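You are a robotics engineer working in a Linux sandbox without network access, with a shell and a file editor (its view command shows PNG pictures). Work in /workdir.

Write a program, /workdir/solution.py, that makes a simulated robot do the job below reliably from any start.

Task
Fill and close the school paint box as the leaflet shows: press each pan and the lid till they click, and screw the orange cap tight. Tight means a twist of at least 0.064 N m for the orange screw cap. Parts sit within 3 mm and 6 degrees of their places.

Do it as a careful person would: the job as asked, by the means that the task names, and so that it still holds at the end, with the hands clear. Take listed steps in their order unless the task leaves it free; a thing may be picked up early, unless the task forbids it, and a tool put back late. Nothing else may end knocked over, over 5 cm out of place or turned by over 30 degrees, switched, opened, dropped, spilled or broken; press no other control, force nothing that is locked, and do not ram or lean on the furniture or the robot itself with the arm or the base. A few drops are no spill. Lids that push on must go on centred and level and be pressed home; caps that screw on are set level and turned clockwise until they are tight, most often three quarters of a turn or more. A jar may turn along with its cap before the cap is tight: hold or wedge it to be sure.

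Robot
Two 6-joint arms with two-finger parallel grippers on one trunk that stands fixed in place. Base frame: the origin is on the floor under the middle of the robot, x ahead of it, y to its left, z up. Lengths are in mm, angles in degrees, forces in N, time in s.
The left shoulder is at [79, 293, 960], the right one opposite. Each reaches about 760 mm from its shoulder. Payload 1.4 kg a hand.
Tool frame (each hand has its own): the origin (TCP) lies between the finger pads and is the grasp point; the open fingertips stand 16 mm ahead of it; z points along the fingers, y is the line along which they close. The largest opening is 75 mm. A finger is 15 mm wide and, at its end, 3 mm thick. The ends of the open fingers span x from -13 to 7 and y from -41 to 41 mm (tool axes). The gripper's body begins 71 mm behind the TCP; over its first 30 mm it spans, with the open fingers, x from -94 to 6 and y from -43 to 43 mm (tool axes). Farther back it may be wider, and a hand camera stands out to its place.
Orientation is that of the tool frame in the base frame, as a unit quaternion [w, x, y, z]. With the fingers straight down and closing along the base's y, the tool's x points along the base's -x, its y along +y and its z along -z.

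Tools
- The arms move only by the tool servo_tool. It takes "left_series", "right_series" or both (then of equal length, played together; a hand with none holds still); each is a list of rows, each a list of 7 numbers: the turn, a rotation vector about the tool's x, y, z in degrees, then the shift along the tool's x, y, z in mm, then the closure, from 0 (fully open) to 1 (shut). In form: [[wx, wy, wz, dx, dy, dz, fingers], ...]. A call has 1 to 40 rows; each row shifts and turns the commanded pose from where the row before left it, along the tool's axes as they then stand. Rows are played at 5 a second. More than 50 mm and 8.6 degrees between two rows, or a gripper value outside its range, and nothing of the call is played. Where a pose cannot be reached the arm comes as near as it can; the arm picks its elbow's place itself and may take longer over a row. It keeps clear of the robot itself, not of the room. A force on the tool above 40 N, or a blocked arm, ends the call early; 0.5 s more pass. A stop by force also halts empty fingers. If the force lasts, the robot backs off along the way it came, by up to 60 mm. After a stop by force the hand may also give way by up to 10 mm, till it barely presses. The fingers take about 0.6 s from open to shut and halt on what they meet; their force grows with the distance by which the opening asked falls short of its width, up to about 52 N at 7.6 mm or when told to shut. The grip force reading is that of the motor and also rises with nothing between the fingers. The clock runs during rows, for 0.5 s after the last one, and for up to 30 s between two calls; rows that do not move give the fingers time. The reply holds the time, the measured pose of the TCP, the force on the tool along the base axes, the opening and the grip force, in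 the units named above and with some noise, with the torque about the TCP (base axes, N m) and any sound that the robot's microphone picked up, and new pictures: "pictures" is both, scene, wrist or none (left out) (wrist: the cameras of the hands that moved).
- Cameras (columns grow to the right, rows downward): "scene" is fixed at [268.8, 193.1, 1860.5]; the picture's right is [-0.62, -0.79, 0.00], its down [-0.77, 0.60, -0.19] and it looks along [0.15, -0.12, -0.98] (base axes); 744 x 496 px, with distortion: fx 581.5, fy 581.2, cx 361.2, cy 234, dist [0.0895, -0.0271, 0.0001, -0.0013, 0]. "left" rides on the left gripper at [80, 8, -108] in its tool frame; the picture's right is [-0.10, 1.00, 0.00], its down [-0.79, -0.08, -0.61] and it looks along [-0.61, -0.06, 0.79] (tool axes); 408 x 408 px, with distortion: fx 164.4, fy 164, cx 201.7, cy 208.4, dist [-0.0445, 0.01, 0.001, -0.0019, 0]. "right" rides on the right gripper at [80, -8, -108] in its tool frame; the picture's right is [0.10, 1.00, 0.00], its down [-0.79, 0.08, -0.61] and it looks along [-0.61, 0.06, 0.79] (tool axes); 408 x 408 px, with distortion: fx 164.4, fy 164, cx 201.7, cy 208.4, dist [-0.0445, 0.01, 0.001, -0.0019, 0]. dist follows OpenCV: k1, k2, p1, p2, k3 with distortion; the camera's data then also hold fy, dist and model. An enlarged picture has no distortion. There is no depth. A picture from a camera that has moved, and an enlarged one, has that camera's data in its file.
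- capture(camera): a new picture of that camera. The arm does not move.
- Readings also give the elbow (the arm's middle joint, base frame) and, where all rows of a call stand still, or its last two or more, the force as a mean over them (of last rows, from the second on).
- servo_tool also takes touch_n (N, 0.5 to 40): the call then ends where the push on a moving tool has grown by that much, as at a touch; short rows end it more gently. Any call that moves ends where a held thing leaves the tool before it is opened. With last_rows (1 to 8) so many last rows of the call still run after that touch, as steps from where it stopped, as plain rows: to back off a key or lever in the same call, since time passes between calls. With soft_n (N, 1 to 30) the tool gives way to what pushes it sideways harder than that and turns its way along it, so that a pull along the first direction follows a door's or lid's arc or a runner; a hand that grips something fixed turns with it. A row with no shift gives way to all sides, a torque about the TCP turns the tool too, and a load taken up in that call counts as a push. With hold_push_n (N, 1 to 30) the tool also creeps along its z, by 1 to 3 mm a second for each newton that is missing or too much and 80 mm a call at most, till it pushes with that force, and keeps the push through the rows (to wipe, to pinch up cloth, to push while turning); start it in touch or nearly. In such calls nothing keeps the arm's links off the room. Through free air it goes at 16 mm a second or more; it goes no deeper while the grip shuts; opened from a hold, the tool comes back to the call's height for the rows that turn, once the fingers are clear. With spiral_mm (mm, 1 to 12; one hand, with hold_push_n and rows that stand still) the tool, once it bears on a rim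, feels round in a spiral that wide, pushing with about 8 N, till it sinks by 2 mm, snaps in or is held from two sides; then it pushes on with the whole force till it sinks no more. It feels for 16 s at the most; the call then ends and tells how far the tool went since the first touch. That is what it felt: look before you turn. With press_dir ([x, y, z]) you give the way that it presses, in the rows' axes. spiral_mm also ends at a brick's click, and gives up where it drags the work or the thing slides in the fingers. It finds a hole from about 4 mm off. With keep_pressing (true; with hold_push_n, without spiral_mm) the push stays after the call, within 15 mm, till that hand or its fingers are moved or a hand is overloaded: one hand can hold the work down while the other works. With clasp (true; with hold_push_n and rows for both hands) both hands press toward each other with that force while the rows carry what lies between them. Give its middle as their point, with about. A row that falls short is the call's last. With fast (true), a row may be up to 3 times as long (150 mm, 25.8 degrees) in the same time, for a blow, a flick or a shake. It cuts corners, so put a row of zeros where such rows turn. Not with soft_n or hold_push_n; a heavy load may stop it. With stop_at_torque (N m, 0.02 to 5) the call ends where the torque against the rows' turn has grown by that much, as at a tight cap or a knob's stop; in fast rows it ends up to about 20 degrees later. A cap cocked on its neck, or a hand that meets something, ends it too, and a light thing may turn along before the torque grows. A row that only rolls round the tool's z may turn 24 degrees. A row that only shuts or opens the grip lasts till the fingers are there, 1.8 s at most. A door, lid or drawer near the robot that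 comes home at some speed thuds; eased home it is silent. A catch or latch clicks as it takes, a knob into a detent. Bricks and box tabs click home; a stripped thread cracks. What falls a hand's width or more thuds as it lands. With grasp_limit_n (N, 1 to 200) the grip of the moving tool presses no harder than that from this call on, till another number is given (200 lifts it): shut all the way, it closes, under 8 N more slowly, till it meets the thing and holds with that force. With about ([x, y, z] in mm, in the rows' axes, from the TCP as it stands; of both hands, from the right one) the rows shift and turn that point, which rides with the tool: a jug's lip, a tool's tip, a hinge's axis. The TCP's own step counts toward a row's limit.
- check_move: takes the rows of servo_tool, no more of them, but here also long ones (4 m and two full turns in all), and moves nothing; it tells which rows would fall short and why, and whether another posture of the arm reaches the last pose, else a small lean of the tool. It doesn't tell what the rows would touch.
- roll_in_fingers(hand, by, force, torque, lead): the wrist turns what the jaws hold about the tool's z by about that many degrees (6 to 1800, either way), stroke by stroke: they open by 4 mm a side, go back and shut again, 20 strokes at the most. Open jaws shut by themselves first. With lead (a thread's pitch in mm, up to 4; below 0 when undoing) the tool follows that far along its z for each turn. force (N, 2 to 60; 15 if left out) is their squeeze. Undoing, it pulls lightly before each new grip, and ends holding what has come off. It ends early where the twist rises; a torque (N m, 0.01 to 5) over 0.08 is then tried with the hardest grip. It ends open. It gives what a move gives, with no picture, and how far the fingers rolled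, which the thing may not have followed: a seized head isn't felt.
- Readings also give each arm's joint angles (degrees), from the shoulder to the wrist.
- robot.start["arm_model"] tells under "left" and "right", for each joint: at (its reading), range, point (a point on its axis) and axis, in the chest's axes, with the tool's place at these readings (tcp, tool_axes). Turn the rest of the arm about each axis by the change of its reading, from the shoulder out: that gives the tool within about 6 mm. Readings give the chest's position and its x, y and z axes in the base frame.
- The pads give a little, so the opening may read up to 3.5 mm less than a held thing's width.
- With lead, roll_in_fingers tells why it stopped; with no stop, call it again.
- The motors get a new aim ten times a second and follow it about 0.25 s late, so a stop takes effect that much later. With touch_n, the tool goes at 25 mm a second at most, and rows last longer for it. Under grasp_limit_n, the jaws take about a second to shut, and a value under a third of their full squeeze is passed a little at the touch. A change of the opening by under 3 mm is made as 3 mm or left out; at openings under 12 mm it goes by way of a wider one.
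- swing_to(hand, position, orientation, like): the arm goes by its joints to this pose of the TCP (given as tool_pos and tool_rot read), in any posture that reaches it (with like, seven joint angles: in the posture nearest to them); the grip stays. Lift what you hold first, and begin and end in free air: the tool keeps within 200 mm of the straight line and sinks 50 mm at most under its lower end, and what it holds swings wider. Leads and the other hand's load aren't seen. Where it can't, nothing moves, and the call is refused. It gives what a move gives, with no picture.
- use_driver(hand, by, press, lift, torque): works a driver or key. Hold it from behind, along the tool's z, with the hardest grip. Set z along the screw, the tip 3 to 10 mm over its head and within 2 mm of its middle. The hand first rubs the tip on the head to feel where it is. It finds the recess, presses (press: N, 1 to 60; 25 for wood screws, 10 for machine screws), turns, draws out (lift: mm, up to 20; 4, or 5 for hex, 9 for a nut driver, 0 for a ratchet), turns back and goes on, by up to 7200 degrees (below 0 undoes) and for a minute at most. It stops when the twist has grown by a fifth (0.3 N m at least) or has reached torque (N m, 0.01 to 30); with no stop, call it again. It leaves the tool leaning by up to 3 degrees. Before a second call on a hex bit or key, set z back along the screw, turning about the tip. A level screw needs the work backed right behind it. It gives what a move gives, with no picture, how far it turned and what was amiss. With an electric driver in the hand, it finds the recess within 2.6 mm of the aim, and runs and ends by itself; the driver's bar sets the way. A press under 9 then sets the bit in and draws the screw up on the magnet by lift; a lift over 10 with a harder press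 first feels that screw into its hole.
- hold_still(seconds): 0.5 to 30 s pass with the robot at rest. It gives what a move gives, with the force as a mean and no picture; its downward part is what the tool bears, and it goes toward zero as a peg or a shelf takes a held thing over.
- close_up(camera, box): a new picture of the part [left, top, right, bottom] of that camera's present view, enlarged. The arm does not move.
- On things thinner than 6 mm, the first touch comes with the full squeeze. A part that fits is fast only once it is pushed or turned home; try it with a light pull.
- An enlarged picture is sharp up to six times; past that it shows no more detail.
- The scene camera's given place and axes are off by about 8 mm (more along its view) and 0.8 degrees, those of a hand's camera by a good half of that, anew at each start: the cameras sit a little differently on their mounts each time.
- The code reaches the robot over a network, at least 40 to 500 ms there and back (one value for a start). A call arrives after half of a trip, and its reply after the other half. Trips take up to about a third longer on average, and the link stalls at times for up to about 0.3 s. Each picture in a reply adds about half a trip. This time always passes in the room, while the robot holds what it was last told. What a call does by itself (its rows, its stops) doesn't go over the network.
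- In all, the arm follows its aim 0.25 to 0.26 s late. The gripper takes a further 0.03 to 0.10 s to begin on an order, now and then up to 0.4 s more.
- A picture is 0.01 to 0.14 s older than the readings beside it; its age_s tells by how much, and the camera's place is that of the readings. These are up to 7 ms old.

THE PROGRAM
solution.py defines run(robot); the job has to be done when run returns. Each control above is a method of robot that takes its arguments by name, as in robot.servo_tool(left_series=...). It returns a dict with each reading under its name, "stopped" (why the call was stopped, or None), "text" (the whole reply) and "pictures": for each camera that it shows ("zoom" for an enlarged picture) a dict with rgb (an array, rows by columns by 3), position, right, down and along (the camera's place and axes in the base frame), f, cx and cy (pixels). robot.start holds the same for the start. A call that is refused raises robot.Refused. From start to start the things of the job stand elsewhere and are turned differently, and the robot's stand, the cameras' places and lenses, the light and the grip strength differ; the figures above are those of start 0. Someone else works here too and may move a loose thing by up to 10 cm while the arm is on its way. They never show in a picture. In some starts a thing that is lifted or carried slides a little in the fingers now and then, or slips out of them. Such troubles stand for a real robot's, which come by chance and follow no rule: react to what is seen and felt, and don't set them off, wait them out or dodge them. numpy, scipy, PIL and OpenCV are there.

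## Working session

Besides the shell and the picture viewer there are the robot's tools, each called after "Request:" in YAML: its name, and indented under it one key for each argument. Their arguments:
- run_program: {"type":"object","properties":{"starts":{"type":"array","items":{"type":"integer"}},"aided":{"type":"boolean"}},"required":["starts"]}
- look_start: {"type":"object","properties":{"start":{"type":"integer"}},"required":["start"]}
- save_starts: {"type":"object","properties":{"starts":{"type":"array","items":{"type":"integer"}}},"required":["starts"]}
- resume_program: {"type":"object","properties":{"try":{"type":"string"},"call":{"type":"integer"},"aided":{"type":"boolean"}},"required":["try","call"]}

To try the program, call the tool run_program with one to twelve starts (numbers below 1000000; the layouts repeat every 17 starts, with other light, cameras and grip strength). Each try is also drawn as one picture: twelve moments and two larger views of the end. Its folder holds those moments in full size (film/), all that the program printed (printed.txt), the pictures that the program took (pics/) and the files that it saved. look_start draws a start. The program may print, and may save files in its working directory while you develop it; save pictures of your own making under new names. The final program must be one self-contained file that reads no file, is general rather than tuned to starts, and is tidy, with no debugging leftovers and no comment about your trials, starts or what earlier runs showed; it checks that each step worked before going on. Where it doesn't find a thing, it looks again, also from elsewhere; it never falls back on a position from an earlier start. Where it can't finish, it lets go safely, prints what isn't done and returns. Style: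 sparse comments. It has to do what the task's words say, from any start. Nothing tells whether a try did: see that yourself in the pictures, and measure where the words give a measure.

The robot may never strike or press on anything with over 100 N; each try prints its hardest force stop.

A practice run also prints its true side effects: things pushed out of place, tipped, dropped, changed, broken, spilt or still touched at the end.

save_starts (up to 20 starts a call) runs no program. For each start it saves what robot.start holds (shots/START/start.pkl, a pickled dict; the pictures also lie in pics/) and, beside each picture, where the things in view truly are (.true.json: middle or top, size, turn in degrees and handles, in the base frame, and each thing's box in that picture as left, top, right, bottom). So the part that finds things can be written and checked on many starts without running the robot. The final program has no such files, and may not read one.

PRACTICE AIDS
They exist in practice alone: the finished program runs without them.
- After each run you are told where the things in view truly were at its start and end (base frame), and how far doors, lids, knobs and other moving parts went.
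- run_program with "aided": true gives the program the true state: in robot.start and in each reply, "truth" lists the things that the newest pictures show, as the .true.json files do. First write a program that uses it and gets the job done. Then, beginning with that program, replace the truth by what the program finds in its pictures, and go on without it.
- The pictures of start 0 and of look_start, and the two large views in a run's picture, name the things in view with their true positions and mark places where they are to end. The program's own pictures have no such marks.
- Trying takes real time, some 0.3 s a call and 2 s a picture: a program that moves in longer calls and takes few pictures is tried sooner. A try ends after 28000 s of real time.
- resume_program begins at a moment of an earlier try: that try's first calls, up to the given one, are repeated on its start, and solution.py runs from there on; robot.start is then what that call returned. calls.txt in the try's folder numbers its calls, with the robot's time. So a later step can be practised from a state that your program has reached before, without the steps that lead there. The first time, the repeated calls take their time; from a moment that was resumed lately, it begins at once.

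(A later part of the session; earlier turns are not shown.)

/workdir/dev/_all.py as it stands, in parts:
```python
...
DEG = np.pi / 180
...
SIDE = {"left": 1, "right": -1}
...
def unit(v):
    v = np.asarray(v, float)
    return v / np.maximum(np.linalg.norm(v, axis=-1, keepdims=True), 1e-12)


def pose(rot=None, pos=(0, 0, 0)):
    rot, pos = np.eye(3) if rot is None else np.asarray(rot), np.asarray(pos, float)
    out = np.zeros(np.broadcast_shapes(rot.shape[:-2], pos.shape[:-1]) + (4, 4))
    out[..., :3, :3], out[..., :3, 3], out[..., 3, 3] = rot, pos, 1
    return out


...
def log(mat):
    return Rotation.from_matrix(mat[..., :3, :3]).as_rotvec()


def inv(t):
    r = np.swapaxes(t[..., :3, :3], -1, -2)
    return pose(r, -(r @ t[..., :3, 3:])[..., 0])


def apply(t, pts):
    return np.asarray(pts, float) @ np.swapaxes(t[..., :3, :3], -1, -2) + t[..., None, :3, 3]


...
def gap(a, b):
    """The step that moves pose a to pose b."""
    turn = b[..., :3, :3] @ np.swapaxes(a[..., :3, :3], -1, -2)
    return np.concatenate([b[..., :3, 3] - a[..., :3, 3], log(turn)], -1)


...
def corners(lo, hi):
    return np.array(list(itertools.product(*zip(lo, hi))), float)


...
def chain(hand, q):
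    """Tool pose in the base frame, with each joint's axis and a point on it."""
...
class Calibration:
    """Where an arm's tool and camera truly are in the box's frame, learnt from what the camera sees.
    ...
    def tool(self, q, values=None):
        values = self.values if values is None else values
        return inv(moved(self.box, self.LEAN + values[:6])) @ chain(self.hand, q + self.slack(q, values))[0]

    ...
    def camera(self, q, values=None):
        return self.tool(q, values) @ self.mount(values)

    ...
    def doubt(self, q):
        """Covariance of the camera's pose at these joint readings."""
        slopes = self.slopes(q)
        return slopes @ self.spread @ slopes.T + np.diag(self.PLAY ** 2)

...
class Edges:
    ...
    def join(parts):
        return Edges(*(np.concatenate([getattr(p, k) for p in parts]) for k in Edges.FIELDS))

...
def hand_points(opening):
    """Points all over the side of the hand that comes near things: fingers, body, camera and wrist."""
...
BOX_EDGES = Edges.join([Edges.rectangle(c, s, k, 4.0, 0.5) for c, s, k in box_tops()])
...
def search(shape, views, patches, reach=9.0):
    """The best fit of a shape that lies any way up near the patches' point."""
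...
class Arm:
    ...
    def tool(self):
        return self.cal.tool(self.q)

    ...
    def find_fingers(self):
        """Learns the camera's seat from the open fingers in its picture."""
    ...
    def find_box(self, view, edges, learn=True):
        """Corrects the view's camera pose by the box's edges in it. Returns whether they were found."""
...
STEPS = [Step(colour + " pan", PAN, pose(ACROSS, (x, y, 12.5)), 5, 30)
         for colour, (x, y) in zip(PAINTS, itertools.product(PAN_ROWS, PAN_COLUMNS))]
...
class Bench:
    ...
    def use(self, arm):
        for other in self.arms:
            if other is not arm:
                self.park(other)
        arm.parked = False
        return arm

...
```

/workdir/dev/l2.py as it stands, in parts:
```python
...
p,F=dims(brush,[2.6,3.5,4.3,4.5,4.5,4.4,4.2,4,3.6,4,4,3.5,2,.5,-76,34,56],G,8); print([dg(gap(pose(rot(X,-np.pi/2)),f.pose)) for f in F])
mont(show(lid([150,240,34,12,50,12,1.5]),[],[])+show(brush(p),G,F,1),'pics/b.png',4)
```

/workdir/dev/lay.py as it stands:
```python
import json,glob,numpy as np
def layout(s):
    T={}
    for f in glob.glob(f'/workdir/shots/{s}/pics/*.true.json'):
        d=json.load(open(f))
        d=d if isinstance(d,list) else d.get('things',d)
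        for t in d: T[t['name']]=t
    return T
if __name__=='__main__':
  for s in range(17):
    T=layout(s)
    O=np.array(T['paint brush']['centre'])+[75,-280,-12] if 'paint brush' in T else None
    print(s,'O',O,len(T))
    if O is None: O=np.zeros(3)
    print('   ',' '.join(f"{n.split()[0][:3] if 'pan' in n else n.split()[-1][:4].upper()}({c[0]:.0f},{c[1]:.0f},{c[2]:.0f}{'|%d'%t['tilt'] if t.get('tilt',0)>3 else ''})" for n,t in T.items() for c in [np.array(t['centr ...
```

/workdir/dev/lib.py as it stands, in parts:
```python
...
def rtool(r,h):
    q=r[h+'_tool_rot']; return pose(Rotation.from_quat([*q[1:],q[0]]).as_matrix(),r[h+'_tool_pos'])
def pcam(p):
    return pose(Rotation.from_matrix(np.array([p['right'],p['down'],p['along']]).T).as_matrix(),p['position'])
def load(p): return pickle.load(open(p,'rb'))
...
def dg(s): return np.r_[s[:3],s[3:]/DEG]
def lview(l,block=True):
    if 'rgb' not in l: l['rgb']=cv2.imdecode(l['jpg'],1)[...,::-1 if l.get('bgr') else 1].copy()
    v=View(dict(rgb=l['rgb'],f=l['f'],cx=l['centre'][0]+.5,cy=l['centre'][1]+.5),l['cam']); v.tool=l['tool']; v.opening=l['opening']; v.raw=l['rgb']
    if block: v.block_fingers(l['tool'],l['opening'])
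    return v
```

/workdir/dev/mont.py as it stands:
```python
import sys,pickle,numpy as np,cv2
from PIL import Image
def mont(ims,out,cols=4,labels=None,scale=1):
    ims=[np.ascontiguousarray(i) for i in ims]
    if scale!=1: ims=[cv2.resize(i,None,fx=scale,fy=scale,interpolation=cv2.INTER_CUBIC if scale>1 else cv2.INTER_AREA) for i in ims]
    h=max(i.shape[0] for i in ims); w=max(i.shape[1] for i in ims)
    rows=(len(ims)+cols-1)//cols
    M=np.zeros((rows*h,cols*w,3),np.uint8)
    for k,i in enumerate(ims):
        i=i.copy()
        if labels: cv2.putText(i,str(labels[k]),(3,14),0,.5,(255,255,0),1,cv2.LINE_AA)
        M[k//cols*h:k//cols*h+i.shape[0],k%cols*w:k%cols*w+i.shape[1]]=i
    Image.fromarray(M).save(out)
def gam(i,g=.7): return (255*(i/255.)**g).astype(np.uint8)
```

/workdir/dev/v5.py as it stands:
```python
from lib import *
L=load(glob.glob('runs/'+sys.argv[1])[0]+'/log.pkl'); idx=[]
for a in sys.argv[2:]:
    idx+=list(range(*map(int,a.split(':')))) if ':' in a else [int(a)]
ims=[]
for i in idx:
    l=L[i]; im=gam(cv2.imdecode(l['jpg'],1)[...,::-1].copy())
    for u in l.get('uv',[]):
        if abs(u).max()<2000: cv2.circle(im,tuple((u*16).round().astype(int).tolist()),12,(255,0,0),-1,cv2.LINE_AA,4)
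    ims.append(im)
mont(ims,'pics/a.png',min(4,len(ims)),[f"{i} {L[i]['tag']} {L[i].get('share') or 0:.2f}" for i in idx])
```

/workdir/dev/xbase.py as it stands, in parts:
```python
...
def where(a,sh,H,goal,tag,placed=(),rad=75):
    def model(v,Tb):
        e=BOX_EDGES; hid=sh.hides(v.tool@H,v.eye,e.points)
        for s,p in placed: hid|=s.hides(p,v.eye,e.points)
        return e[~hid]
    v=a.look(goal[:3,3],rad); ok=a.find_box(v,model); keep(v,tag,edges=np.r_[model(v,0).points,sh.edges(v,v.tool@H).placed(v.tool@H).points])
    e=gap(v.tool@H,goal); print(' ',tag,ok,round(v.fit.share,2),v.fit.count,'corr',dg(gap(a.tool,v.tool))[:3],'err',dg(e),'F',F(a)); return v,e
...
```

```bash
cd /workdir && cat > dev/z1a.py <<'E'
import re,glob,numpy as np,collections
R=collections.defaultdict(list)
for f in sorted(glob.glob('runs/022*/trace.txt')):
    for l in open(f):
        if 'insert tilt' in l: tag=f[9:-10]+l.split('insert')[1].strip()
        if 'TRY' in l:
            v=[np.array(x.split(),float) for x in re.findall(r'\[([-\d. ]+)\]',l)]
            m='own' if ' own' in l else 'built'; zs=[x[2] for x in v[1:-1]] if m=='own' else [v[1][2]]
            R[tag,m].append('/'.join(f'{z:.1f}' for z in zs))
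for k,v in R.items(): print(*k,'  '.join(v))
E
python dev/z1a.py; python dev/v5.py 022_start2 $(grep "track take" runs/022_start2/trace.txt | sed 's/^\[[0-9]*|\([0-9]*\)\].*/\1/' | head -8); sed -n '/=====/,$p' runs/022_start2/trace.txt | cut -c1-130 | head -24
```

```text
start15tilt 7 left own 1.1/1.1  5.3/4.9/5.1  3.6/3.6/1.0  1.1/1.2  1.0/0.9  4.1/1.7  5.0/4.6/4.0
start15tilt 7 left built 3.9  4.2  -0.2  3.5  4.4  -0.2  3.5
start15tilt 22 right own 0.9/0.9  4.1/4.0/4.3  4.5/3.3/5.3  3.4/0.7  4.3/4.6/4.3  4.1/4.2/4.7  4.2/4.2/4.3  4.6/4.0/5.1  0.8/0.3  3.4/3.4/0.2  3.9/3.6/3.7  2.9/0.2  3.6/3.9/1.8  3.2/3.4/0.0
start15tilt 22 right built -0.6  3.0  -1.2  -1.1  2.9  2.4  4.0  -1.3  2.6  3.4  2.7  -1.0  3.5  -1.6
start16tilt 0 left own 4.8/4.9/4.8  4.6/4.6/4.3  4.5/1.3  0.9/1.1  4.4/4.9/4.8  4.8/1.4  5.2/4.6/4.8  3.8/4.1/4.1  4.2/4.0/4.4  0.6/0.6  4.2/4.4/0.4  4.4/4.2/3.4  4.2/4.5/4.1  4.3/4.1/0.5
start16tilt 0 left built 4.1  3.0  4.0  -0.9  4.3  2.6  3.7  2.0  1.9  -1.0  -1.0  3.9  3.0  -1.6
start16tilt 22 left own 0.8/1.0  0.5/0.5  4.0/0.8  0.6/0.4  3.6/4.0/4.2  3.8/3.7/3.9  4.2/4.1/4.2
start16tilt 22 left built 1.9  2.5  -0.7  2.0  3.5  1.6  3.4
start4tilt 7 left own 0.2/0.1  0.1/0.2  3.5/0.7  3.2/0.1  3.5/3.5/3.4  3.5/3.5/1.5  3.5/3.6/3.6
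start4tilt 7 left built 1.6  1.0  -2.0  0.9  -1.7  1.2  4.1
start4tilt 36 right own 5.6/4.8/5.4  1.7/3.8/3.7  7.5/4.0/3.7  4.5/4.0/2.4  3.8/3.6/4.5  4.0/4.1/3.4  3.5/0.2
start4tilt 36 right built -1.0  0.1  3.6  -0.7  -1.1  3.5  -1.7
start4tilt 30 right own 4.4/4.3/3.8  0.9/0.7  5.1/4.2/4.7  4.1/4.2/14.1  2.8/1.6  4.3/4.0/4.0  3.9/4.0/4.1
start4tilt 30 right built -0.4  4.0  3.8  3.7  -1.0  3.3  3.5
start9tilt 14 left own 1.3/2.5/2.8  4.9/5.2/5.3  4.6/1.3  5.0/5.2/5.2  1.4/1.3  4.9/4.9/5.1  5.0/5.1/5.1
start9tilt 14 left built -0.8  1.8  2.4  1.0  3.0  0.9  3.3
start9tilt 38 left own 1.9/1.7  1.8/1.4  4.5/1.0  4.6/1.7  0.7/0.7  4.8/2.9/1.7  4.6/4.3/4.6
start9tilt 38 left built -0.8  3.0  -0.7  -1.4  -1.1  -0.8  2.9
start9tilt 38 right own 4.1/1.1  3.3/0.6  3.8/1.0  0.5/0.5  3.9/4.0/0.5  0.3/0.3
start9tilt 38 right built -0.1  0.9  -1.5  3.2  0.8  0.4
[244|69] ===== white pan cpu 23
[244|69] plan right at [ -13.7 -413.4    6.9] w 32.0 tilt 15 cost 10.2 g [-3.  0. 13.]
[254|70]    track take<fit_in 0.85 72 [ 4.3 -0.7  0.6  0.4 -0.3 -0.2] open 46.0
[256|71]    track take<fit_in 0.85 72 [ 0.5 -1.  -0.3  0.3 -0.2 -0. ] open 46.0
[260|72]    track take<fit_in 0.78 72 [-0.   1.6 -0.1  0.2 -0.5 -0.1] open 46.0
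[264|73]    slid? 0.78 37 [-0.7  0.1 -4.5  0.2  9.5 -0.3]
[264|73]    hold take 0.78 37 1 [-0.6  0.2 -4.5  0.3  9.6 -0.3] open 31.2
[264|73]  taken 31.2 paint [94. 93. 94.]
[264|73]  put_down [-105.  -137.    10.1] tilt 10 up [-0.3  0.   1. ]
[267|74]    hold bring 0.81 37 2 [ 0.   0.  -0.1 -0.  -0.3  0. ] open 31.2
[270|74]   let_go 48.0 [-1.   0.3  1.6] [ 4. -2.  2.]
[275|74]  look_again pan [-106.  -135.9   11. ]
[280|76]   identify [-106.  -135.9    6. ] ('pan', 0.8, array([-104.9, -136.5,    9.4]), 1)
[280|76] plan left at [-104.9 -136.5    9.4] w 22.0 tilt 30 cost 5.2 g [ 0.   5.8 16.4]
[292|77]    track take<fit_in 0.17 76 [  4.1  -5.9  12.1  -1.   -1.5 -19.9] open 35.9
[292|77] ** SETBACK the part is not where it was ['take', 'fit_in', 'carry_out', 'run']
[294|77]  look_again pan [-104.9 -136.5    9.4]
[304|79]   identify [-104.9 -136.5    6. ] None
[304|79]  scan 1 ['pan']
[308|80]    box r True 0.97 665 [-0.4 -0.6  0.2 -0.  -0.  -0. ]
[313|83]   identify [ -64.9 -215.2    5. ] ('pan', 0.76, array([ -66.3, -214.7,    8.6]), 0)
[313|83] plan left at [ -66.3 -214.7    8.6] w 22.0 tilt 45 cost 9.1 g [ 0.   8.1 14.5]
[323|84]    track take<fit_in 0.39 76 [ 4.8  7.5  9.2 -2.5 -4.7  3.8] open 35.9
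[323|84] ** SETBACK the part is not where it was ['take', 'fit_in', 'carry_out', 'run']
```

View /workdir/pics/a.png

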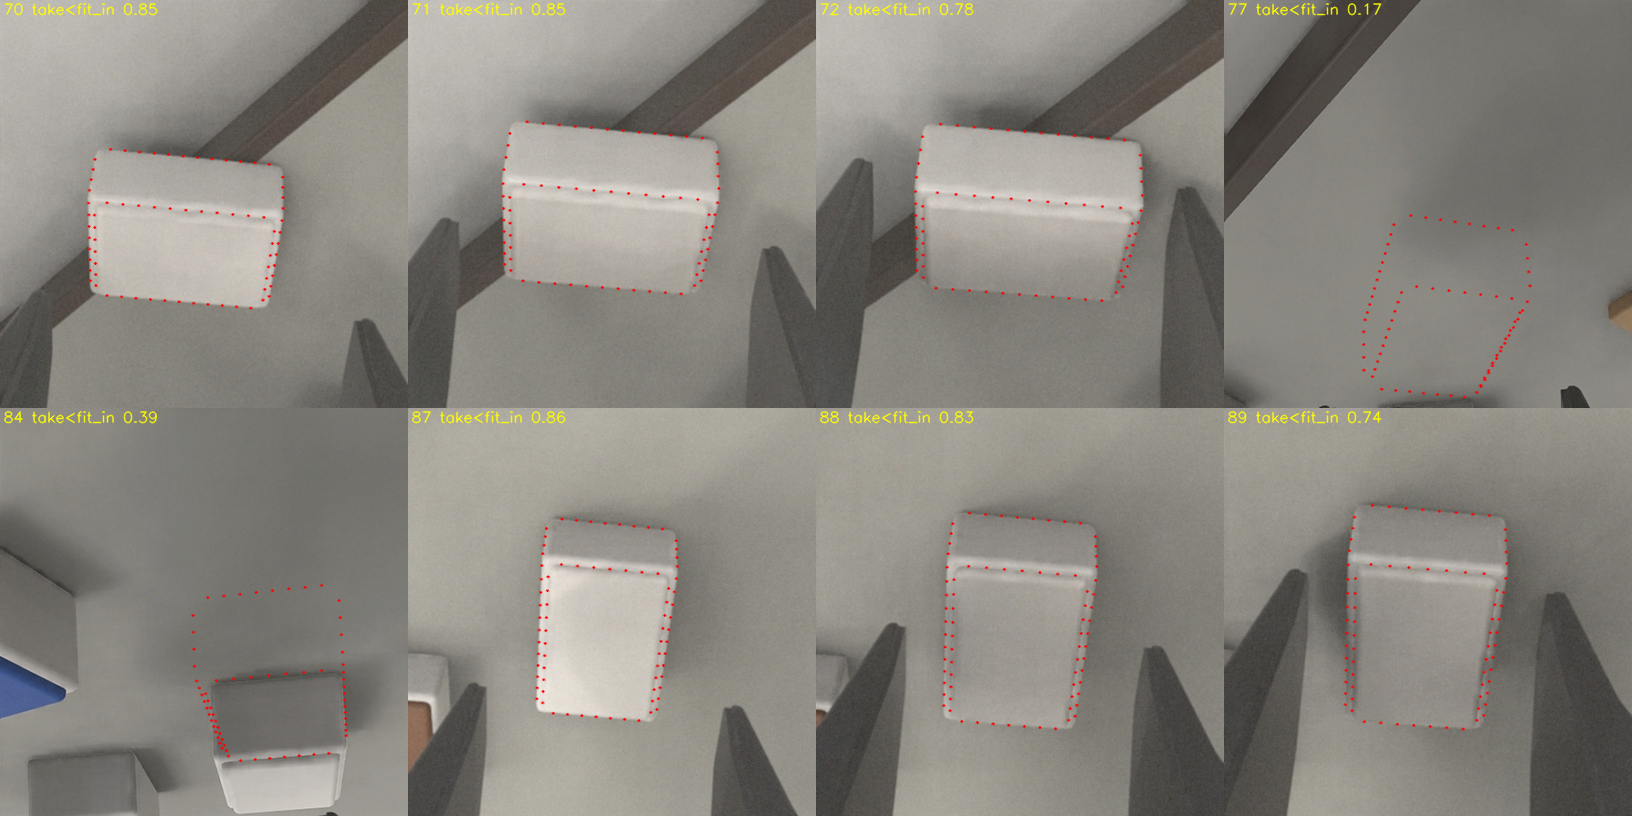

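```bash
cd /workdir && cat > dev/z1b.py <<'E'
from lib import *
for f in sorted(glob.glob('runs/022*/log.pkl')):
    L=load(f); end={}
    for l in L:
        if 'part' in l and l.get('truth'):
            t=[t for t in l['truth'] if t['name'].startswith(l['step'].split()[0])]
            if t: end.setdefault(l['step'],[]).append((np.array(t[0]['centre']),l['part'][:3,3],unit(l['part'][:3,3]-l['fcam'][:3,3]),t[0].get('tilt'),l['part']))
    for k,v in end.items():
        goal=[s.goal for s in STEPS if s.name==k][0][:3,3]; O=v[-1][0]-goal
        e=np.array([p-(c-O) for c,p,*_ in v]); print(f[9:-8],k,len(v),'O',O,'err',e[:-1].mean(0),e[:-1].std(0),'last',e[-1],'sight',v[0][2])
print([t for t in L[-1]['truth']][:1])
B=[b for f in glob.glob('runs/022*/body.pkl') for b in load(f)]
import re,collections
C=collections.Counter(re.sub(r'[-\d.]+','#',b[3])[:330] for b in B)
for k,n in C.most_common(6): print(n,k)
E
python dev/z1b.py; sed -n '/^\[323/,$p' runs/022_start2/trace.txt | grep "plan\|ident\|SETB\|track" | cut -c1-130 | head -40
```

```text
start15 white pan 15 O [427.  -11.  751.5] err [ 1.08 -0.33 -0.32] [0.29 0.5  0.41] last [ 0.75  0.33 -0.64] sight [ 0.63 -0.05 -0.78]
start15 yellow pan 8 O [250.  308.  748.5] err [-0.39 -0.14  7.63] [0.37 1.16 2.86] last [ 0.11  1.32 -0.73] sight [-0.05  0.8  -0.6 ]
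start15 orange pan 9 O [426.   -9.  751.5] err [ 0.79  0.58 -0.62] [0.55 0.4  0.3 ] last [ 2.01  0.14 -1.19] sight [ 0.79  0.05 -0.61]
start16 white pan 11 O [477.   91.  751.5] err [0.6  0.35 0.45] [0.51 0.34 0.38] last [-0.12 -0.25 -0.64] sight [-0.08 -0.54 -0.84]
start16 yellow pan 11 O [262.  395.  743.5] err [-0.03  0.61  8.53] [0.93 0.76 2.73] last [ 0.03 -0.36 -0.93] sight [-0.09 -0.55 -0.83]
start16 orange pan 20 O [476.   89.  751.5] err [-0.71 -0.8   0.04] [0.52 0.42 0.27] last [ 0.02 -0.63 -0.42] sight [-0.09 -0.82 -0.57]
start4 white pan 11 O [477.   -9.  751.5] err [0.73 0.33 0.27] [0.63 0.35 0.36] last [ 0.05 -0.57 -0.86] sight [-0.09 -0.62 -0.78]
start4 yellow pan 10 O [355.  361.  740.5] err [-0.12 -0.87  7.84] [1.1  0.91 2.07] last [ 2.98  0.38 -0.89] sight [ 0.93  0.08 -0.37]
start4 orange pan 8 O [476.  -10.  751.5] err [ 0.99 -0.76 -0.15] [0.32 0.33 0.31] last [ 1.33 -0.07 -0.52] sight [ 0.88  0.07 -0.47]
start9 white pan 9 O [527.  -11.  751.5] err [ 0.93 -1.13  1.91] [0.36 0.39 2.71] last [ 0.5  -1.84  8.59] sight [ 0.06  0.31 -0.95]
start9 yellow pan 15 O [342.  322.  748.5] err [-0.08  0.03  7.12] [0.88 0.81 3.22] last [0.02 0.   0.14] sight [-0.07 -0.94 -0.34]
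start9 orange pan 4 O [527.  -10.  751.5] err [ 1.09  1.01 -0.11] [0.3  0.05 0.01] last [ 0.58  0.01 -0.28] sight [ 0.93  0.09 -0.37]
[{'name': 'paint brush', 'centre': [451.0, 270.0, 764.0], 'size': [152.0, 9.0, 9.0], 'yaw': -90.0, 'tilt': 15, 'foot_top_z': [759.0, 770.0]}]
475 every row is in reach
49 right hand would fall short: row # (row #: the arm would meet the robot's body; short by # mm and # degrees; no clear posture reaches the last pose from here; it does with the tool turned by [#, #, #] degrees about the base axes)
31 left hand would fall short: row # (row #: the arm would meet the robot's body; short by # mm and # degrees; no clear posture reaches the last pose from here; it does with the tool turned by [#, #, #] degrees about the base axes)
15 right hand would fall short: row # (row #: the arm would meet the robot's body; short by # mm and # degrees; no clear posture reaches the last pose from here)
13 left hand would fall short: row # (row #: the arm would meet the robot's body; short by # mm and # degrees; no clear posture reaches the last pose from here)
7 left hand would fall short: row #, # (row #: the arm would meet the robot's body; short by # mm and # degrees; no clear posture reaches the last pose from here)
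[323|84]    track take<fit_in 0.39 76 [ 4.8  7.5  9.2 -2.5 -4.7  3.8] open 35.9
[323|84] ** SETBACK the part is not where it was ['take', 'fit_in', 'carry_out', 'run']
[336|86]   identify [ -66.3 -214.7    6. ] ('pan', 0.72, array([ -66. , -214.1,    9.1]), 1)
[336|86] plan right at [ -66.  -214.1    9.1] w 22.0 tilt 7 cost 9.7 g [ 0.   1.5 13.3]
[339|87]    track take<fit_in 0.86 76 [-0.7 -0.9 -1.3  0.1 -0.1  0.1] open 35.9
[343|88]    track take<fit_in 0.83 76 [ 0.7  0.2  0.2 -0.2 -0.  -0.1] open 35.9
[346|89]    track take<fit_in 0.74 76 [-0.1 -0.6 -0.2 -0.1 -0.2  0.1] open 35.9
[367|93]   identify [-104.8 -137.7    6. ] ('pan', 0.84, array([-104.2, -139.2,    9.3]), 0)
[367|93] plan left at [-104.2 -139.2    9.3] w 22.0 tilt 30 cost 6.4 g [ 0.   5.8 16.4]
[378|94]    track take<fit_in 0.38 76 [ 7.2 10.   5.1  8.2  4.5 -0.1] open 35.9
[378|94] ** SETBACK the part is not where it was ['take', 'fit_in', 'carry_out', 'run']
[390|96]   identify [-104.2 -139.2    6. ] ('pan', 0.79, array([-104.4, -138.3,    9.3]), 1)
[390|96] plan left at [-104.4 -138.3    9.3] w 22.0 tilt 31 cost 7.9 g [ 0.   5.8 16.4]
[400|97]    track take<fit_in 0.39 76 [ 5.9 11.2  4.6 12.6  6.9 -0.6] open 35.9
[400|97] ** SETBACK the part is not where it was ['take', 'fit_in', 'carry_out', 'run']
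[412|99]   identify [-104.4 -138.3    6. ] ('pan', 0.78, array([-104.5, -137.7,    9.2]), 0)
[412|99] plan left at [-104.5 -137.7    9.2] w 22.0 tilt 30 cost 9.4 g [ 0.   5.8 16.4]
[422|100]    track take<fit_in 0.29 76 [ 6.2 10.6  3.8  6.7  2.2  3. ] open 35.9
[422|100] ** SETBACK the part is not where it was ['take', 'fit_in', 'carry_out', 'run']
[434|102]   identify [-104.5 -137.7    6. ] ('pan', 0.78, array([-104.5, -138. ,    9.2]), 1)
[434|102] plan right at [-104.5 -138.     9.2] w 22.0 tilt 7 cost 9.5 g [ 0.   1.5 13.3]
[442|103]    track take<fit_in 0.89 84 [ 0.   0.2 -0.6  0.6  0.9  0.2] open 35.9
[444|104]    track take<fit_in 0.8 76 [ 0.6 -1.3 -0.9 -0.3  0.2 -0.3] open 35.9
[448|105]    track take<fit_in 0.72 76 [-0.5  0.1 -0.  -0.3  0.3  0.5] open 35.9
[466|109]   identify [-104.9 -136.6    6. ] ('pan', 0.83, array([-103.6, -139. ,    9.1]), 0)
[466|109] plan right at [-103.6 -139.     9.1] w 22.0 tilt 15 cost 9.9 g [ 0.  -3.  14.5]
[470|110]    track take<fit_in 0.83 84 [-0.1  0.1 -0.2 -0.   0.3  0.2] open 35.9
[473|111]    track take<fit_in 0.81 84 [-0.   0.6  0.2 -0.   0.  -0. ] open 35.9
[478|112]    track take<fit_in 0.75 84 [-0.6  0.5  0.5 -0.2  0.2  0.1] open 35.9
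[496|114] plan left at [-116.6  -94.4    9.3] w 22.0 tilt 30 cost 7.4 g [ 0.   5.8 16.4]
[505|115]    track take<fit_in 0.37 76 [ 7.7 12.7  3.2 11.3  3.1 -0.1] open 35.9
[505|115] ** SETBACK the part is not where it was ['take', 'fit_in', 'carry_out', 'run']
[518|117]   identify [-116.6  -94.4    6. ] ('pan', 0.78, array([-116.2,  -94.4,    9.2]), 1)
[518|117] plan left at [-116.2  -94.4    9.2] w 22.0 tilt 30 cost 9.0 g [ 0.   5.8 16.4]
[528|118]    track take<fit_in 0.46 76 [ 8.9 12.5  8.4 -1.9 -3.6 -0.5] open 35.9
[528|118] ** SETBACK the part is not where it was ['take', 'fit_in', 'carry_out', 'run']
[541|120]   identify [-116.2  -94.4    6. ] ('pan', 0.77, array([-116.5,  -94.1,    9.3]), 2)
[541|120] plan right at [-116.5  -94.1    9.3] w 22.0 tilt 15 cost 9.7 g [ 0.  -3.  14.5]
[545|121]    track take<fit_in 0.8 84 [-0.1 -0.1 -0.4 -0.5  0.4 -0.3] open 35.9
[548|122]    track take<fit_in 0.8 84 [-0.3  0.2 -0.1 -0.1  0.4  0. ] open 35.9
```

```bash
cd /workdir && head -24 runs/022_start2/trace.txt | cut -c1-120; python dev/v5.py 022_start2 0 4 5 6 7 8 94 115; cat > dev/z1c.py <<'E'
from lib import *
B=[b for f in glob.glob('runs/022*/body.pkl') for b in load(f)]
import re
rows=[]
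for h,q,T,t in B:
    bad='body' in t; m=re.search(r'short by ([\d.]+) mm and ([\d.]+)',t); tool,axes,pts=chain(h,q); s=SIDE[h]
    if not bad and 'every' not in t: print(t[:200]); continue
    rows.append((bad,q[0]*s/DEG,*(q[1:]/DEG),*(pts[2]*(1,s,1)),*(pts[3]*(1,s,1)),*(pts[4]*(1,s,1)),*(tool[:3,3]*(1,s,1)),float(m[1]) if m else 0))
R=np.array(rows); pickle.dump(R,open('dev/body.pkl','wb'))
import matplotlib; matplotlib.use('Agg'); import matplotlib.pyplot as plt
f,a=plt.subplots(2,3,figsize=(15,9)); a=a.ravel(); c=np.where(R[:,0]>0,'r','g')
for x,(i,j,n) in zip(a,((1,2,'q0,q1'),(1,3,'q0,q2'),(7,8,'elbow'),(10,11,'wrist'),(13,14,'centre'),(1,4,'q0,q3'))): x.scatter(R[:,i],R[:,j],c=c,s=9); x.set_title(n)
plt.savefig('pics/b.png',dpi=80)
E
python dev/z1c.py
```

```text
[12|4]    box l True 0.98 774 [ -1.9  16.7 -29.    1.5   7.7  -3.2]
[16|5]    box l False 0.27 792 [ 30.8 -26.1 -11.5  -0.2  -0.4  -0.1]
[19|6]    box l True 0.99 766 [19.3 -8.6 24.2 -1.1 -2.9  0.1]
[21|7]    box l True 0.95 699 [ 5.3  6.  -0.8  1.1  1.1 -0.2]
[24|8]    box l False 0.3 769 [25.2 -6.9  2.8  0.2  4.1  1.1]
[33|9]    box r True 0.96 747 [25.6  4.1 -7.4 -0.4  2.8  1.4]
[38|10]    box r True 0.84 792 [ 1.5 -6.3 -4.8 -1.7  0.6  0.6]
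[40|11]    box r True 0.97 792 [-1.7 -2.6 -0.9  0.1  0.2 -0. ]
[43|12]    box r True 0.87 675 [ 2.4  0.5 -0.1  0.1 -0.1 -0.2]
[45|13]    box r True 0.9 788 [-1.6  0.5  0.   0.  -0.1  0.1]
[63|13]  scan 12 ['pan', 'pan', 'pan', 'pan', 'pan', 'pan', 'pan', 'pan', 'pan', 'pan', 'pan', 'pan', 'well', 'cap', 'br
[81|16]    box l True 0.98 240 [  5.1 -11.9  15.2  -1.   -2.4   0.8]
[83|18]    box l True 0.99 309 [ 7.6 -0.6 -0.9  0.6 -1.4  0.5]
[86|20]    box l True 0.99 788 [ 4.5 -3.7  6.7 -0.2 -0.8 -0.4]
[88|22]    box l True 1.0 792 [ 1.7  1.6  3.3 -0.  -0.4  0.1]
[96|24]    box r True 0.96 781 [-0.7 -0.9  0.7 -0.1  0.  -0.1]
[98|26]    box r True 0.98 638 [ 4.1  0.2  1.9  0.2  0.  -0.3]
[100|28]    box r True 0.99 441 [-2.  -1.6 -1.3 -0.1  0.1 -0. ]
[102|30]    box r True 0.96 149 [ 1.3 -1.6 -1.  -0.1  0.  -0.1]
[137|39]   identify [  72.5 -430.     5. ] ('pan', 0.95, array([  74.5, -428.8,    1.3]), 30)
[144|41]   identify [-126.2 -425.     5. ] ('pan', 0.87, array([-127.1, -423.5,    3.9]), 38)
[150|43]   identify [ -11.2 -413.8    5. ] ('pan', 0.77, array([ -13.7, -413.4,    6.9]), 0)
[161|45]   identify [  97.5 -363.8    5. ] ('pan', 0.92, array([  95.4, -364.5,    8.7]), 0)
[166|47]   identify [-181.2 -347.5    5. ] ('pan', 0.93, array([-185.2, -348.8,   -3.6]), 1)Traceback (most recent call last):
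  File "/workdir/dev/z1c.py", line 10, in <module>
    import matplotlib; matplotlib.use('Agg'); import matplotlib.pyplot as plt
    ^^^^^^^^^^^^^^^^^
ModuleNotFoundError: No module named 'matplotlib'
```

View /workdir/pics/a.png

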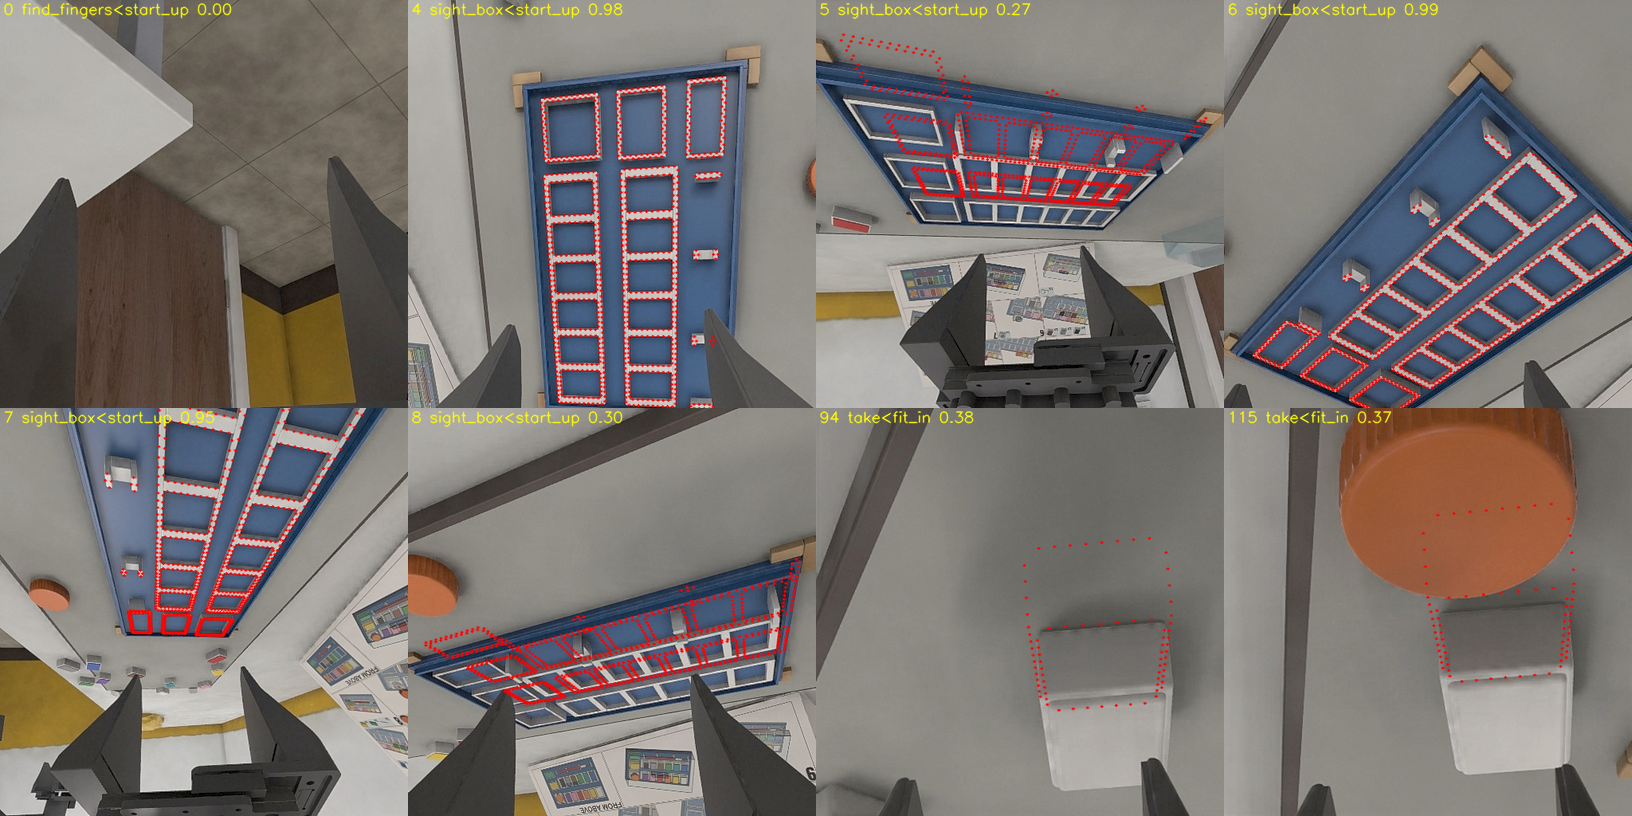

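```bash
cd /workdir && cat dev/r3.py | cut -c1-260; python - <<'E'
s=open('dev/z1c.py').read(); s=s[:s.index('import matplotlib')]+'''
ims=[]
for i,j,n in ((1,2,'q0,q1'),(1,3,'q0,q2'),(7,8,'elbow'),(10,11,'wrist'),(13,14,'centre'),(1,4,'q0,q3')):
    im=np.full((400,400,3),255,'u1'); lo,hi=R[:,[i,j]].min(0),R[:,[i,j]].max(0)
    for r in R: u=(r[[i,j]]-lo)/(hi-lo)*360+20; cv2.circle(im,(int(u[0]),400-int(u[1])),2,(255,0,0) if r[0] else (0,160,0),-1)
    cv2.putText(im,f'{n} {lo.round()} {hi.round()}',(3,14),0,.45,(0,0,0),1); ims.append(im)
mont(ims,'pics/b.png',3)
'''
open('dev/z1c.py','w').write(s)
E
python dev/z1c.py
```

```text
from lib import *
D=load('dev/cal.pkl')
def lin(d):
    h,box,seat,val,si,ss,S=d; c=Calibration(h,box,seat); c.values=val
    q,cam,info,sg=map(np.array,zip(*S)); J=c.slopes(q); r=gap(c.camera(q),cam)
    tool,axes,pts=chain(h,q); R=c.camera(q)[:,:3,:3]
    ex={}
    Jq=J[:,:,6:12]
    ex['backlash']=Jq*sg[:,None,:]*.3*DEG
    ex['gain']=Jq*(q-q.mean(0))[:,None,:]*.01
    ex['sin2']=np.concatenate([Jq*np.sin(2*q)[:,None,:],Jq*np.cos(2*q)[:,None,:]],-1)*.3*DEG
    ex['sag']=J[:,:,12:18]*.2*DEG/100
    ex['off']=J[:,:,6:9]*2*DEG
    ex['tiltbase']=J[:,:,3:5]*.5*DEG
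    links=np.stack([unit(pts[:,2]-pts[:,1]),unit(pts[:,3]-pts[:,2]),unit(pts[:,4]-pts[:,3]),unit(pts[:,1]-pts[:,0])],-1)
    ex['links']=np.concatenate([links,0*links],1)*3
    ex['toolshift']=np.concatenate([tool[:,:3,:3],0*tool[:,:3,:3]],1)*10
    return J,r,info,ex,val,si,ss
LL=[lin(d) for d in D]
def ev(keys):
    tot=0; res=[]; n=0; co=[]
    for J,r,info,ex,val,si,ss in LL:
        A=np.concatenate([J*Calibration.SPREAD]+[ex[k] for k in keys],-1); m=A.shape[-1]
        H=np.eye(m); g=np.zeros(m); g[:24]=-val/Calibration.SPREAD; s=Calibration.SPREAD[18:]
        H[18:24,18:24]+=si*np.outer(s,s); g[18:24]+=(ss-si@val[18:])*s
        H0,g0=H.copy(),g.copy()
        H=H+np.einsum('nia,nij,njb->ab',A,info,A); g=g+np.einsum('nia,nij,nj->a',A,info,r); x=np.linalg.solve(H,g)
        tot+=np.einsum('ni,nij,nj',r,info,r)-g@x+g0@np.linalg.solve(H0,g0)+np.linalg.slogdet(H)[1]; co.append(x[24:])
        for k in range(len(r)):
            x=np.linalg.solve(H-A[k].T@info[k]@A[k],g-A[k].T@info[k]@r[k]); res.append(r[k]-A[k]@x)
    res=np.array(res); print(keys,round(tot),np.median(abs(res),0)*1.48/sigmas(1,1)); return np.array(co)
ev([])
for k in LL[0][3]:
    c=ev([k]); print('     mean',c.mean(0),'sd',c.std(0))
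```

View /workdir/pics/b.png

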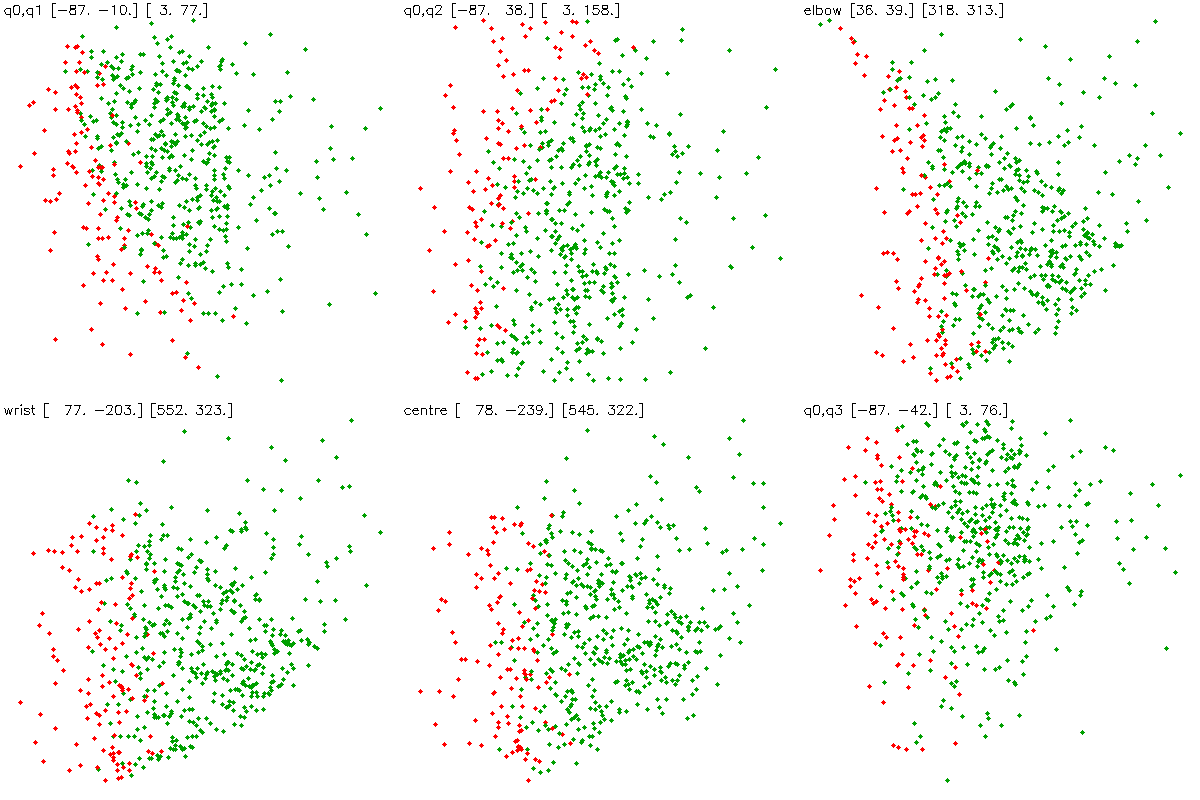

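```bash
cd /workdir && cat > dev/z1d.py <<'E'
from lib import *
B=[b for f in glob.glob('runs/022*/body.pkl') for b in load(f) if 'body' in b[3] or 'every' in b[3]]
bad=np.array(['body' in b[3] for b in B]); T=np.array([b[2] for b in B]); pts=np.array([chain(b[0],b[1])[2] for b in B])
H=apply(T,hand_points(75)); names=hand_points(75)
F={'hand':H[...,0].min(1),'centre':pts[:,4,0],'wrist':pts[:,3,0],'body':apply(T,corners((-96,-46,-105),(8,46,-66)))[...,0].min(1),'cam':apply(T,corners((80,-20,-124),(101,20,-99)))[...,0].min(1),'mid':apply(T,[[-44,0,-90]])[:,0,0]}
for k,v in F.items():
    e=[((v<t)!=bad).sum() for t in range(100,330)]; print(k,np.argmin(e)+100,min(e),'bad max',np.sort(v[bad])[-4:],'good min',np.sort(v[~bad])[:4],'lost',(v[~bad]<v[bad].max()).sum())
import itertools
best=[]
for a,b in itertools.combinations(F,2):
    for ta in range(120,300,4):
        r=bad&(F[a]>=ta)
        tb=F[b][r].max()+1 if r.any() else 0; best.append((((F[a]<ta)|(F[b]<tb))[~bad].sum(),a,ta,b,round(tb)))
print(sorted(best)[:6],len(B),bad.sum())
E
python dev/z1d.py; cat > dev/z2.py <<'E'
from lib import *
L=load(glob.glob('runs/'+sys.argv[1])[0]+'/log.pkl'); hand=sys.argv[2]
from lay import layout
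s=int(sys.argv[1].split('start')[1])%17; O=np.array(layout(s)['paint brush']['centre'])+[75,-280,-12]
st=load(f'shots/{s}/start.pkl'); seat=inv(rtool(st,hand))@pcam(st['pictures'][hand])
class A(Arm):
    def __init__(s): s.hand=hand; s.cal=Calibration(hand,pose(None,O),seat)
a=A(); l=[l for l in L if l['hand']==hand][0]; v=lview(l); a.look=lambda *x:v; a.q=l['q']
print('fingers',a.find_fingers(),dg(a.cal.values[18:]))
for rep in range(2):
  if rep: a.cal.sightings=[]; a.cal.spread=np.diag(Calibration.SPREAD**2)*.05
  for i,l in enumerate(L[:40]):
    if l['hand']==hand and 'ok' in l:
        v=lview(l); v.q=l['q']; v.cam=a.cal.camera(v.q); c=v.cam; ok=a.find_box(v,BOX_EDGES); print(i,ok,round(v.fit.share,2),(v.q/DEG).round(),dg(gap(c,v.cam)).round(1),np.sqrt(np.diag(a.cal.doubt(v.q)))[:3].round(1))
  print(a.cal.values/Calibration.SPREAD)
print('res'); [print(dg(gap(a.cal.camera(q),c)).round(1)) for q,c,_ in a.cal.sightings]
for i in sys.argv[3:]: l=L[int(i)]; print(i,(l['q']/DEG).round(),dg(gap(l['cam'],a.cal.camera(l['q']))),np.sqrt(np.diag(a.cal.doubt(l['q'])))[:3])
E
python dev/z2.py 022_start2 left 94 115
```

```text
hand 149 47 bad max [158.47 159.68 162.08 165.61] good min [72.59 89.76 90.49 98.79] lost 76
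centre 228 43 bad max [249.76 262.47 272.22 273.18] good min [176.41 181.56 183.25 189.51] lost 110
wrist 226 46 bad max [253.72 254.64 263.48 264.84] good min [172.66 174.54 174.82 180.35] lost 108
body 173 45 bad max [216.66 219.7  220.54 222.36] good min [122.33 141.48 150.62 154.81] lost 123
cam 141 92 bad max [305.88 310.47 311.06 323.83] good min [72.59 89.76 90.49 98.79] lost 310
mid 232 44 bad max [275.19 278.64 279.55 282.83] good min [183.02 213.97 215.59 216.27] lost 111
[(np.int64(59), 'body', 180, 'cam', 157), (np.int64(62), 'hand', 160, 'mid', 235), (np.int64(64), 'hand', 160, 'body', 179), (np.int64(65), 'body', 184, 'cam', 157), (np.int64(66), 'cam', 160, 'mid', 242), (np.int64(69), 'body', 188, 'cam', 157)] 600 125
fingers True [ 8.16  2.33 -8.86 -0.01  0.02 -0.04]
4 True 0.98 [ -13.   61.   40.   74.  -22. -105.] [-6.9 -2.4 26.9 -1.5 -7.7  3.2] [2.1 1.6 1.2]
5 False 0.27 [-31.  64.  42.  53.  24. -37.] [0. 0. 0. 0. 0. 0.] [3.3 2.4 2.7]
6 True 0.99 [-19.  33.  70.  64. -11.  27.] [ -5.5   3.8 -10.5   1.1   3.   -0.1] [1.2 1.2 1.3]
7 True 0.95 [-21.  64.  38.  60. -31.  52.] [-8.5 -3.  -2.7 -1.1 -1.1  0.2] [1.1 1.  1.1]
8 False 0.3 [-30.  35.  97.  20.   7.  -9.] [0. 0. 0. 0. 0. 0.] [1.6 1.2 1.3]
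16 True 0.98 [ 19.  31.  86.  72. -22. -82.] [10.8  8.6 -4.6  1.   2.4 -0.8] [1.4 1.2 1.2]
18 True 0.99 [  23.   38.   85.   51.  -28. -111.] [ 2.   3.9 -0.9 -0.6  1.4 -0.5] [1.6 1.2 1.4]
20 True 0.99 [ -4.  32.  85.  68. -23. -91.] [-1.   1.8 -4.5  0.2  0.8  0.4] [1.2 1.1 1.1]
22 True 1.0 [  11.   38.   68.   70.  -29. -108.] [ 1.  -1.5 -2.9  0.   0.4 -0.1] [1.2 1.  1. ]
[ 0.42  0.11 -0.04  2.15  0.32 -0.32  0.04 -2.22  0.33 -1.37  0.46 -0.79  0.   -3.55 -0.25 -0.27  0.1   0.    1.92  0.55 -2.13 -0.11  0.18 -0.06]
4 True 0.98 [ -13.   61.   40.   74.  -22. -105.] [-1.7 -1.5  9.9 -0.6 -2.4  0.2] [2.1 1.6 1.2]
5 False 0.26 [-31.  64.  42.  53.  24. -37.] [0. 0. 0. 0. 0. 0.] [3.3 2.5 2.7]
6 True 0.99 [-19.  33.  70.  64. -11.  27.] [ -5.7   3.7 -10.6   1.1   2.9  -0.1] [1.2 1.2 1.3]
7 True 0.95 [-21.  64.  38.  60. -31.  52.] [-8.4 -3.  -2.8 -1.1 -1.   0.2] [1.1 1.  1.1]
8 False 0.29 [-30.  35.  97.  20.   7.  -9.] [0. 0. 0. 0. 0. 0.] [1.6 1.2 1.3]
16 True 0.98 [ 19.  31.  86.  72. -22. -82.] [11.   8.6 -4.6  1.   2.4 -0.8] [1.4 1.2 1.2]
18 True 0.99 [  23.   38.   85.   51.  -28. -111.] [ 2.2  3.9 -0.7 -0.6  1.4 -0.5] [1.7 1.2 1.4]
20 True 0.99 [ -4.  32.  85.  68. -23. -91.] [-0.8  1.8 -4.5  0.2  0.8  0.4] [1.2 1.1 1.1]
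22 True 1.0 [  11.   38.   68.   70.  -29. -108.] [ 1.  -1.6 -3.   0.   0.4 -0.1] [1.2 1.  1. ]
[ 0.42  0.11 -0.03  2.2   0.33 -0.32  0.04 -2.23  0.31 -1.37  0.47 -0.79  0.   -3.6  -0.26 -0.28  0.1   0.    1.92  0.54 -2.13 -0.12  0.18 -0.07]
res
[-1.7 -1.5  9.8 -0.6 -2.4  0.2]
[-0.9 -2.2 -2.3  0.3  1.1 -0.3]
[ 0.1 -1.4  3.4 -0.4 -1.2 -0.2]
[ 1.2  3.   0.1 -0.1 -0.  -0.1]
[-0.6  0.9 -0.9 -0.2  0.  -0.1]
[-1.1  1.3 -1.7  0.   0.3  0.3]
[ 0.8 -1.  -2.  -0.   0.2 -0.1]
94 [-42.  62.  55.  41. -10.  19.] [-0.13 -0.12  0.15 -0.01 -0.02  0.01] [1.85 1.35 1.52]
115 [-37.  54.  68.  39. -19.  37.] [-0.11 -0.11  0.15 -0.01 -0.02  0.01] [1.74 1.33 1.45]
```

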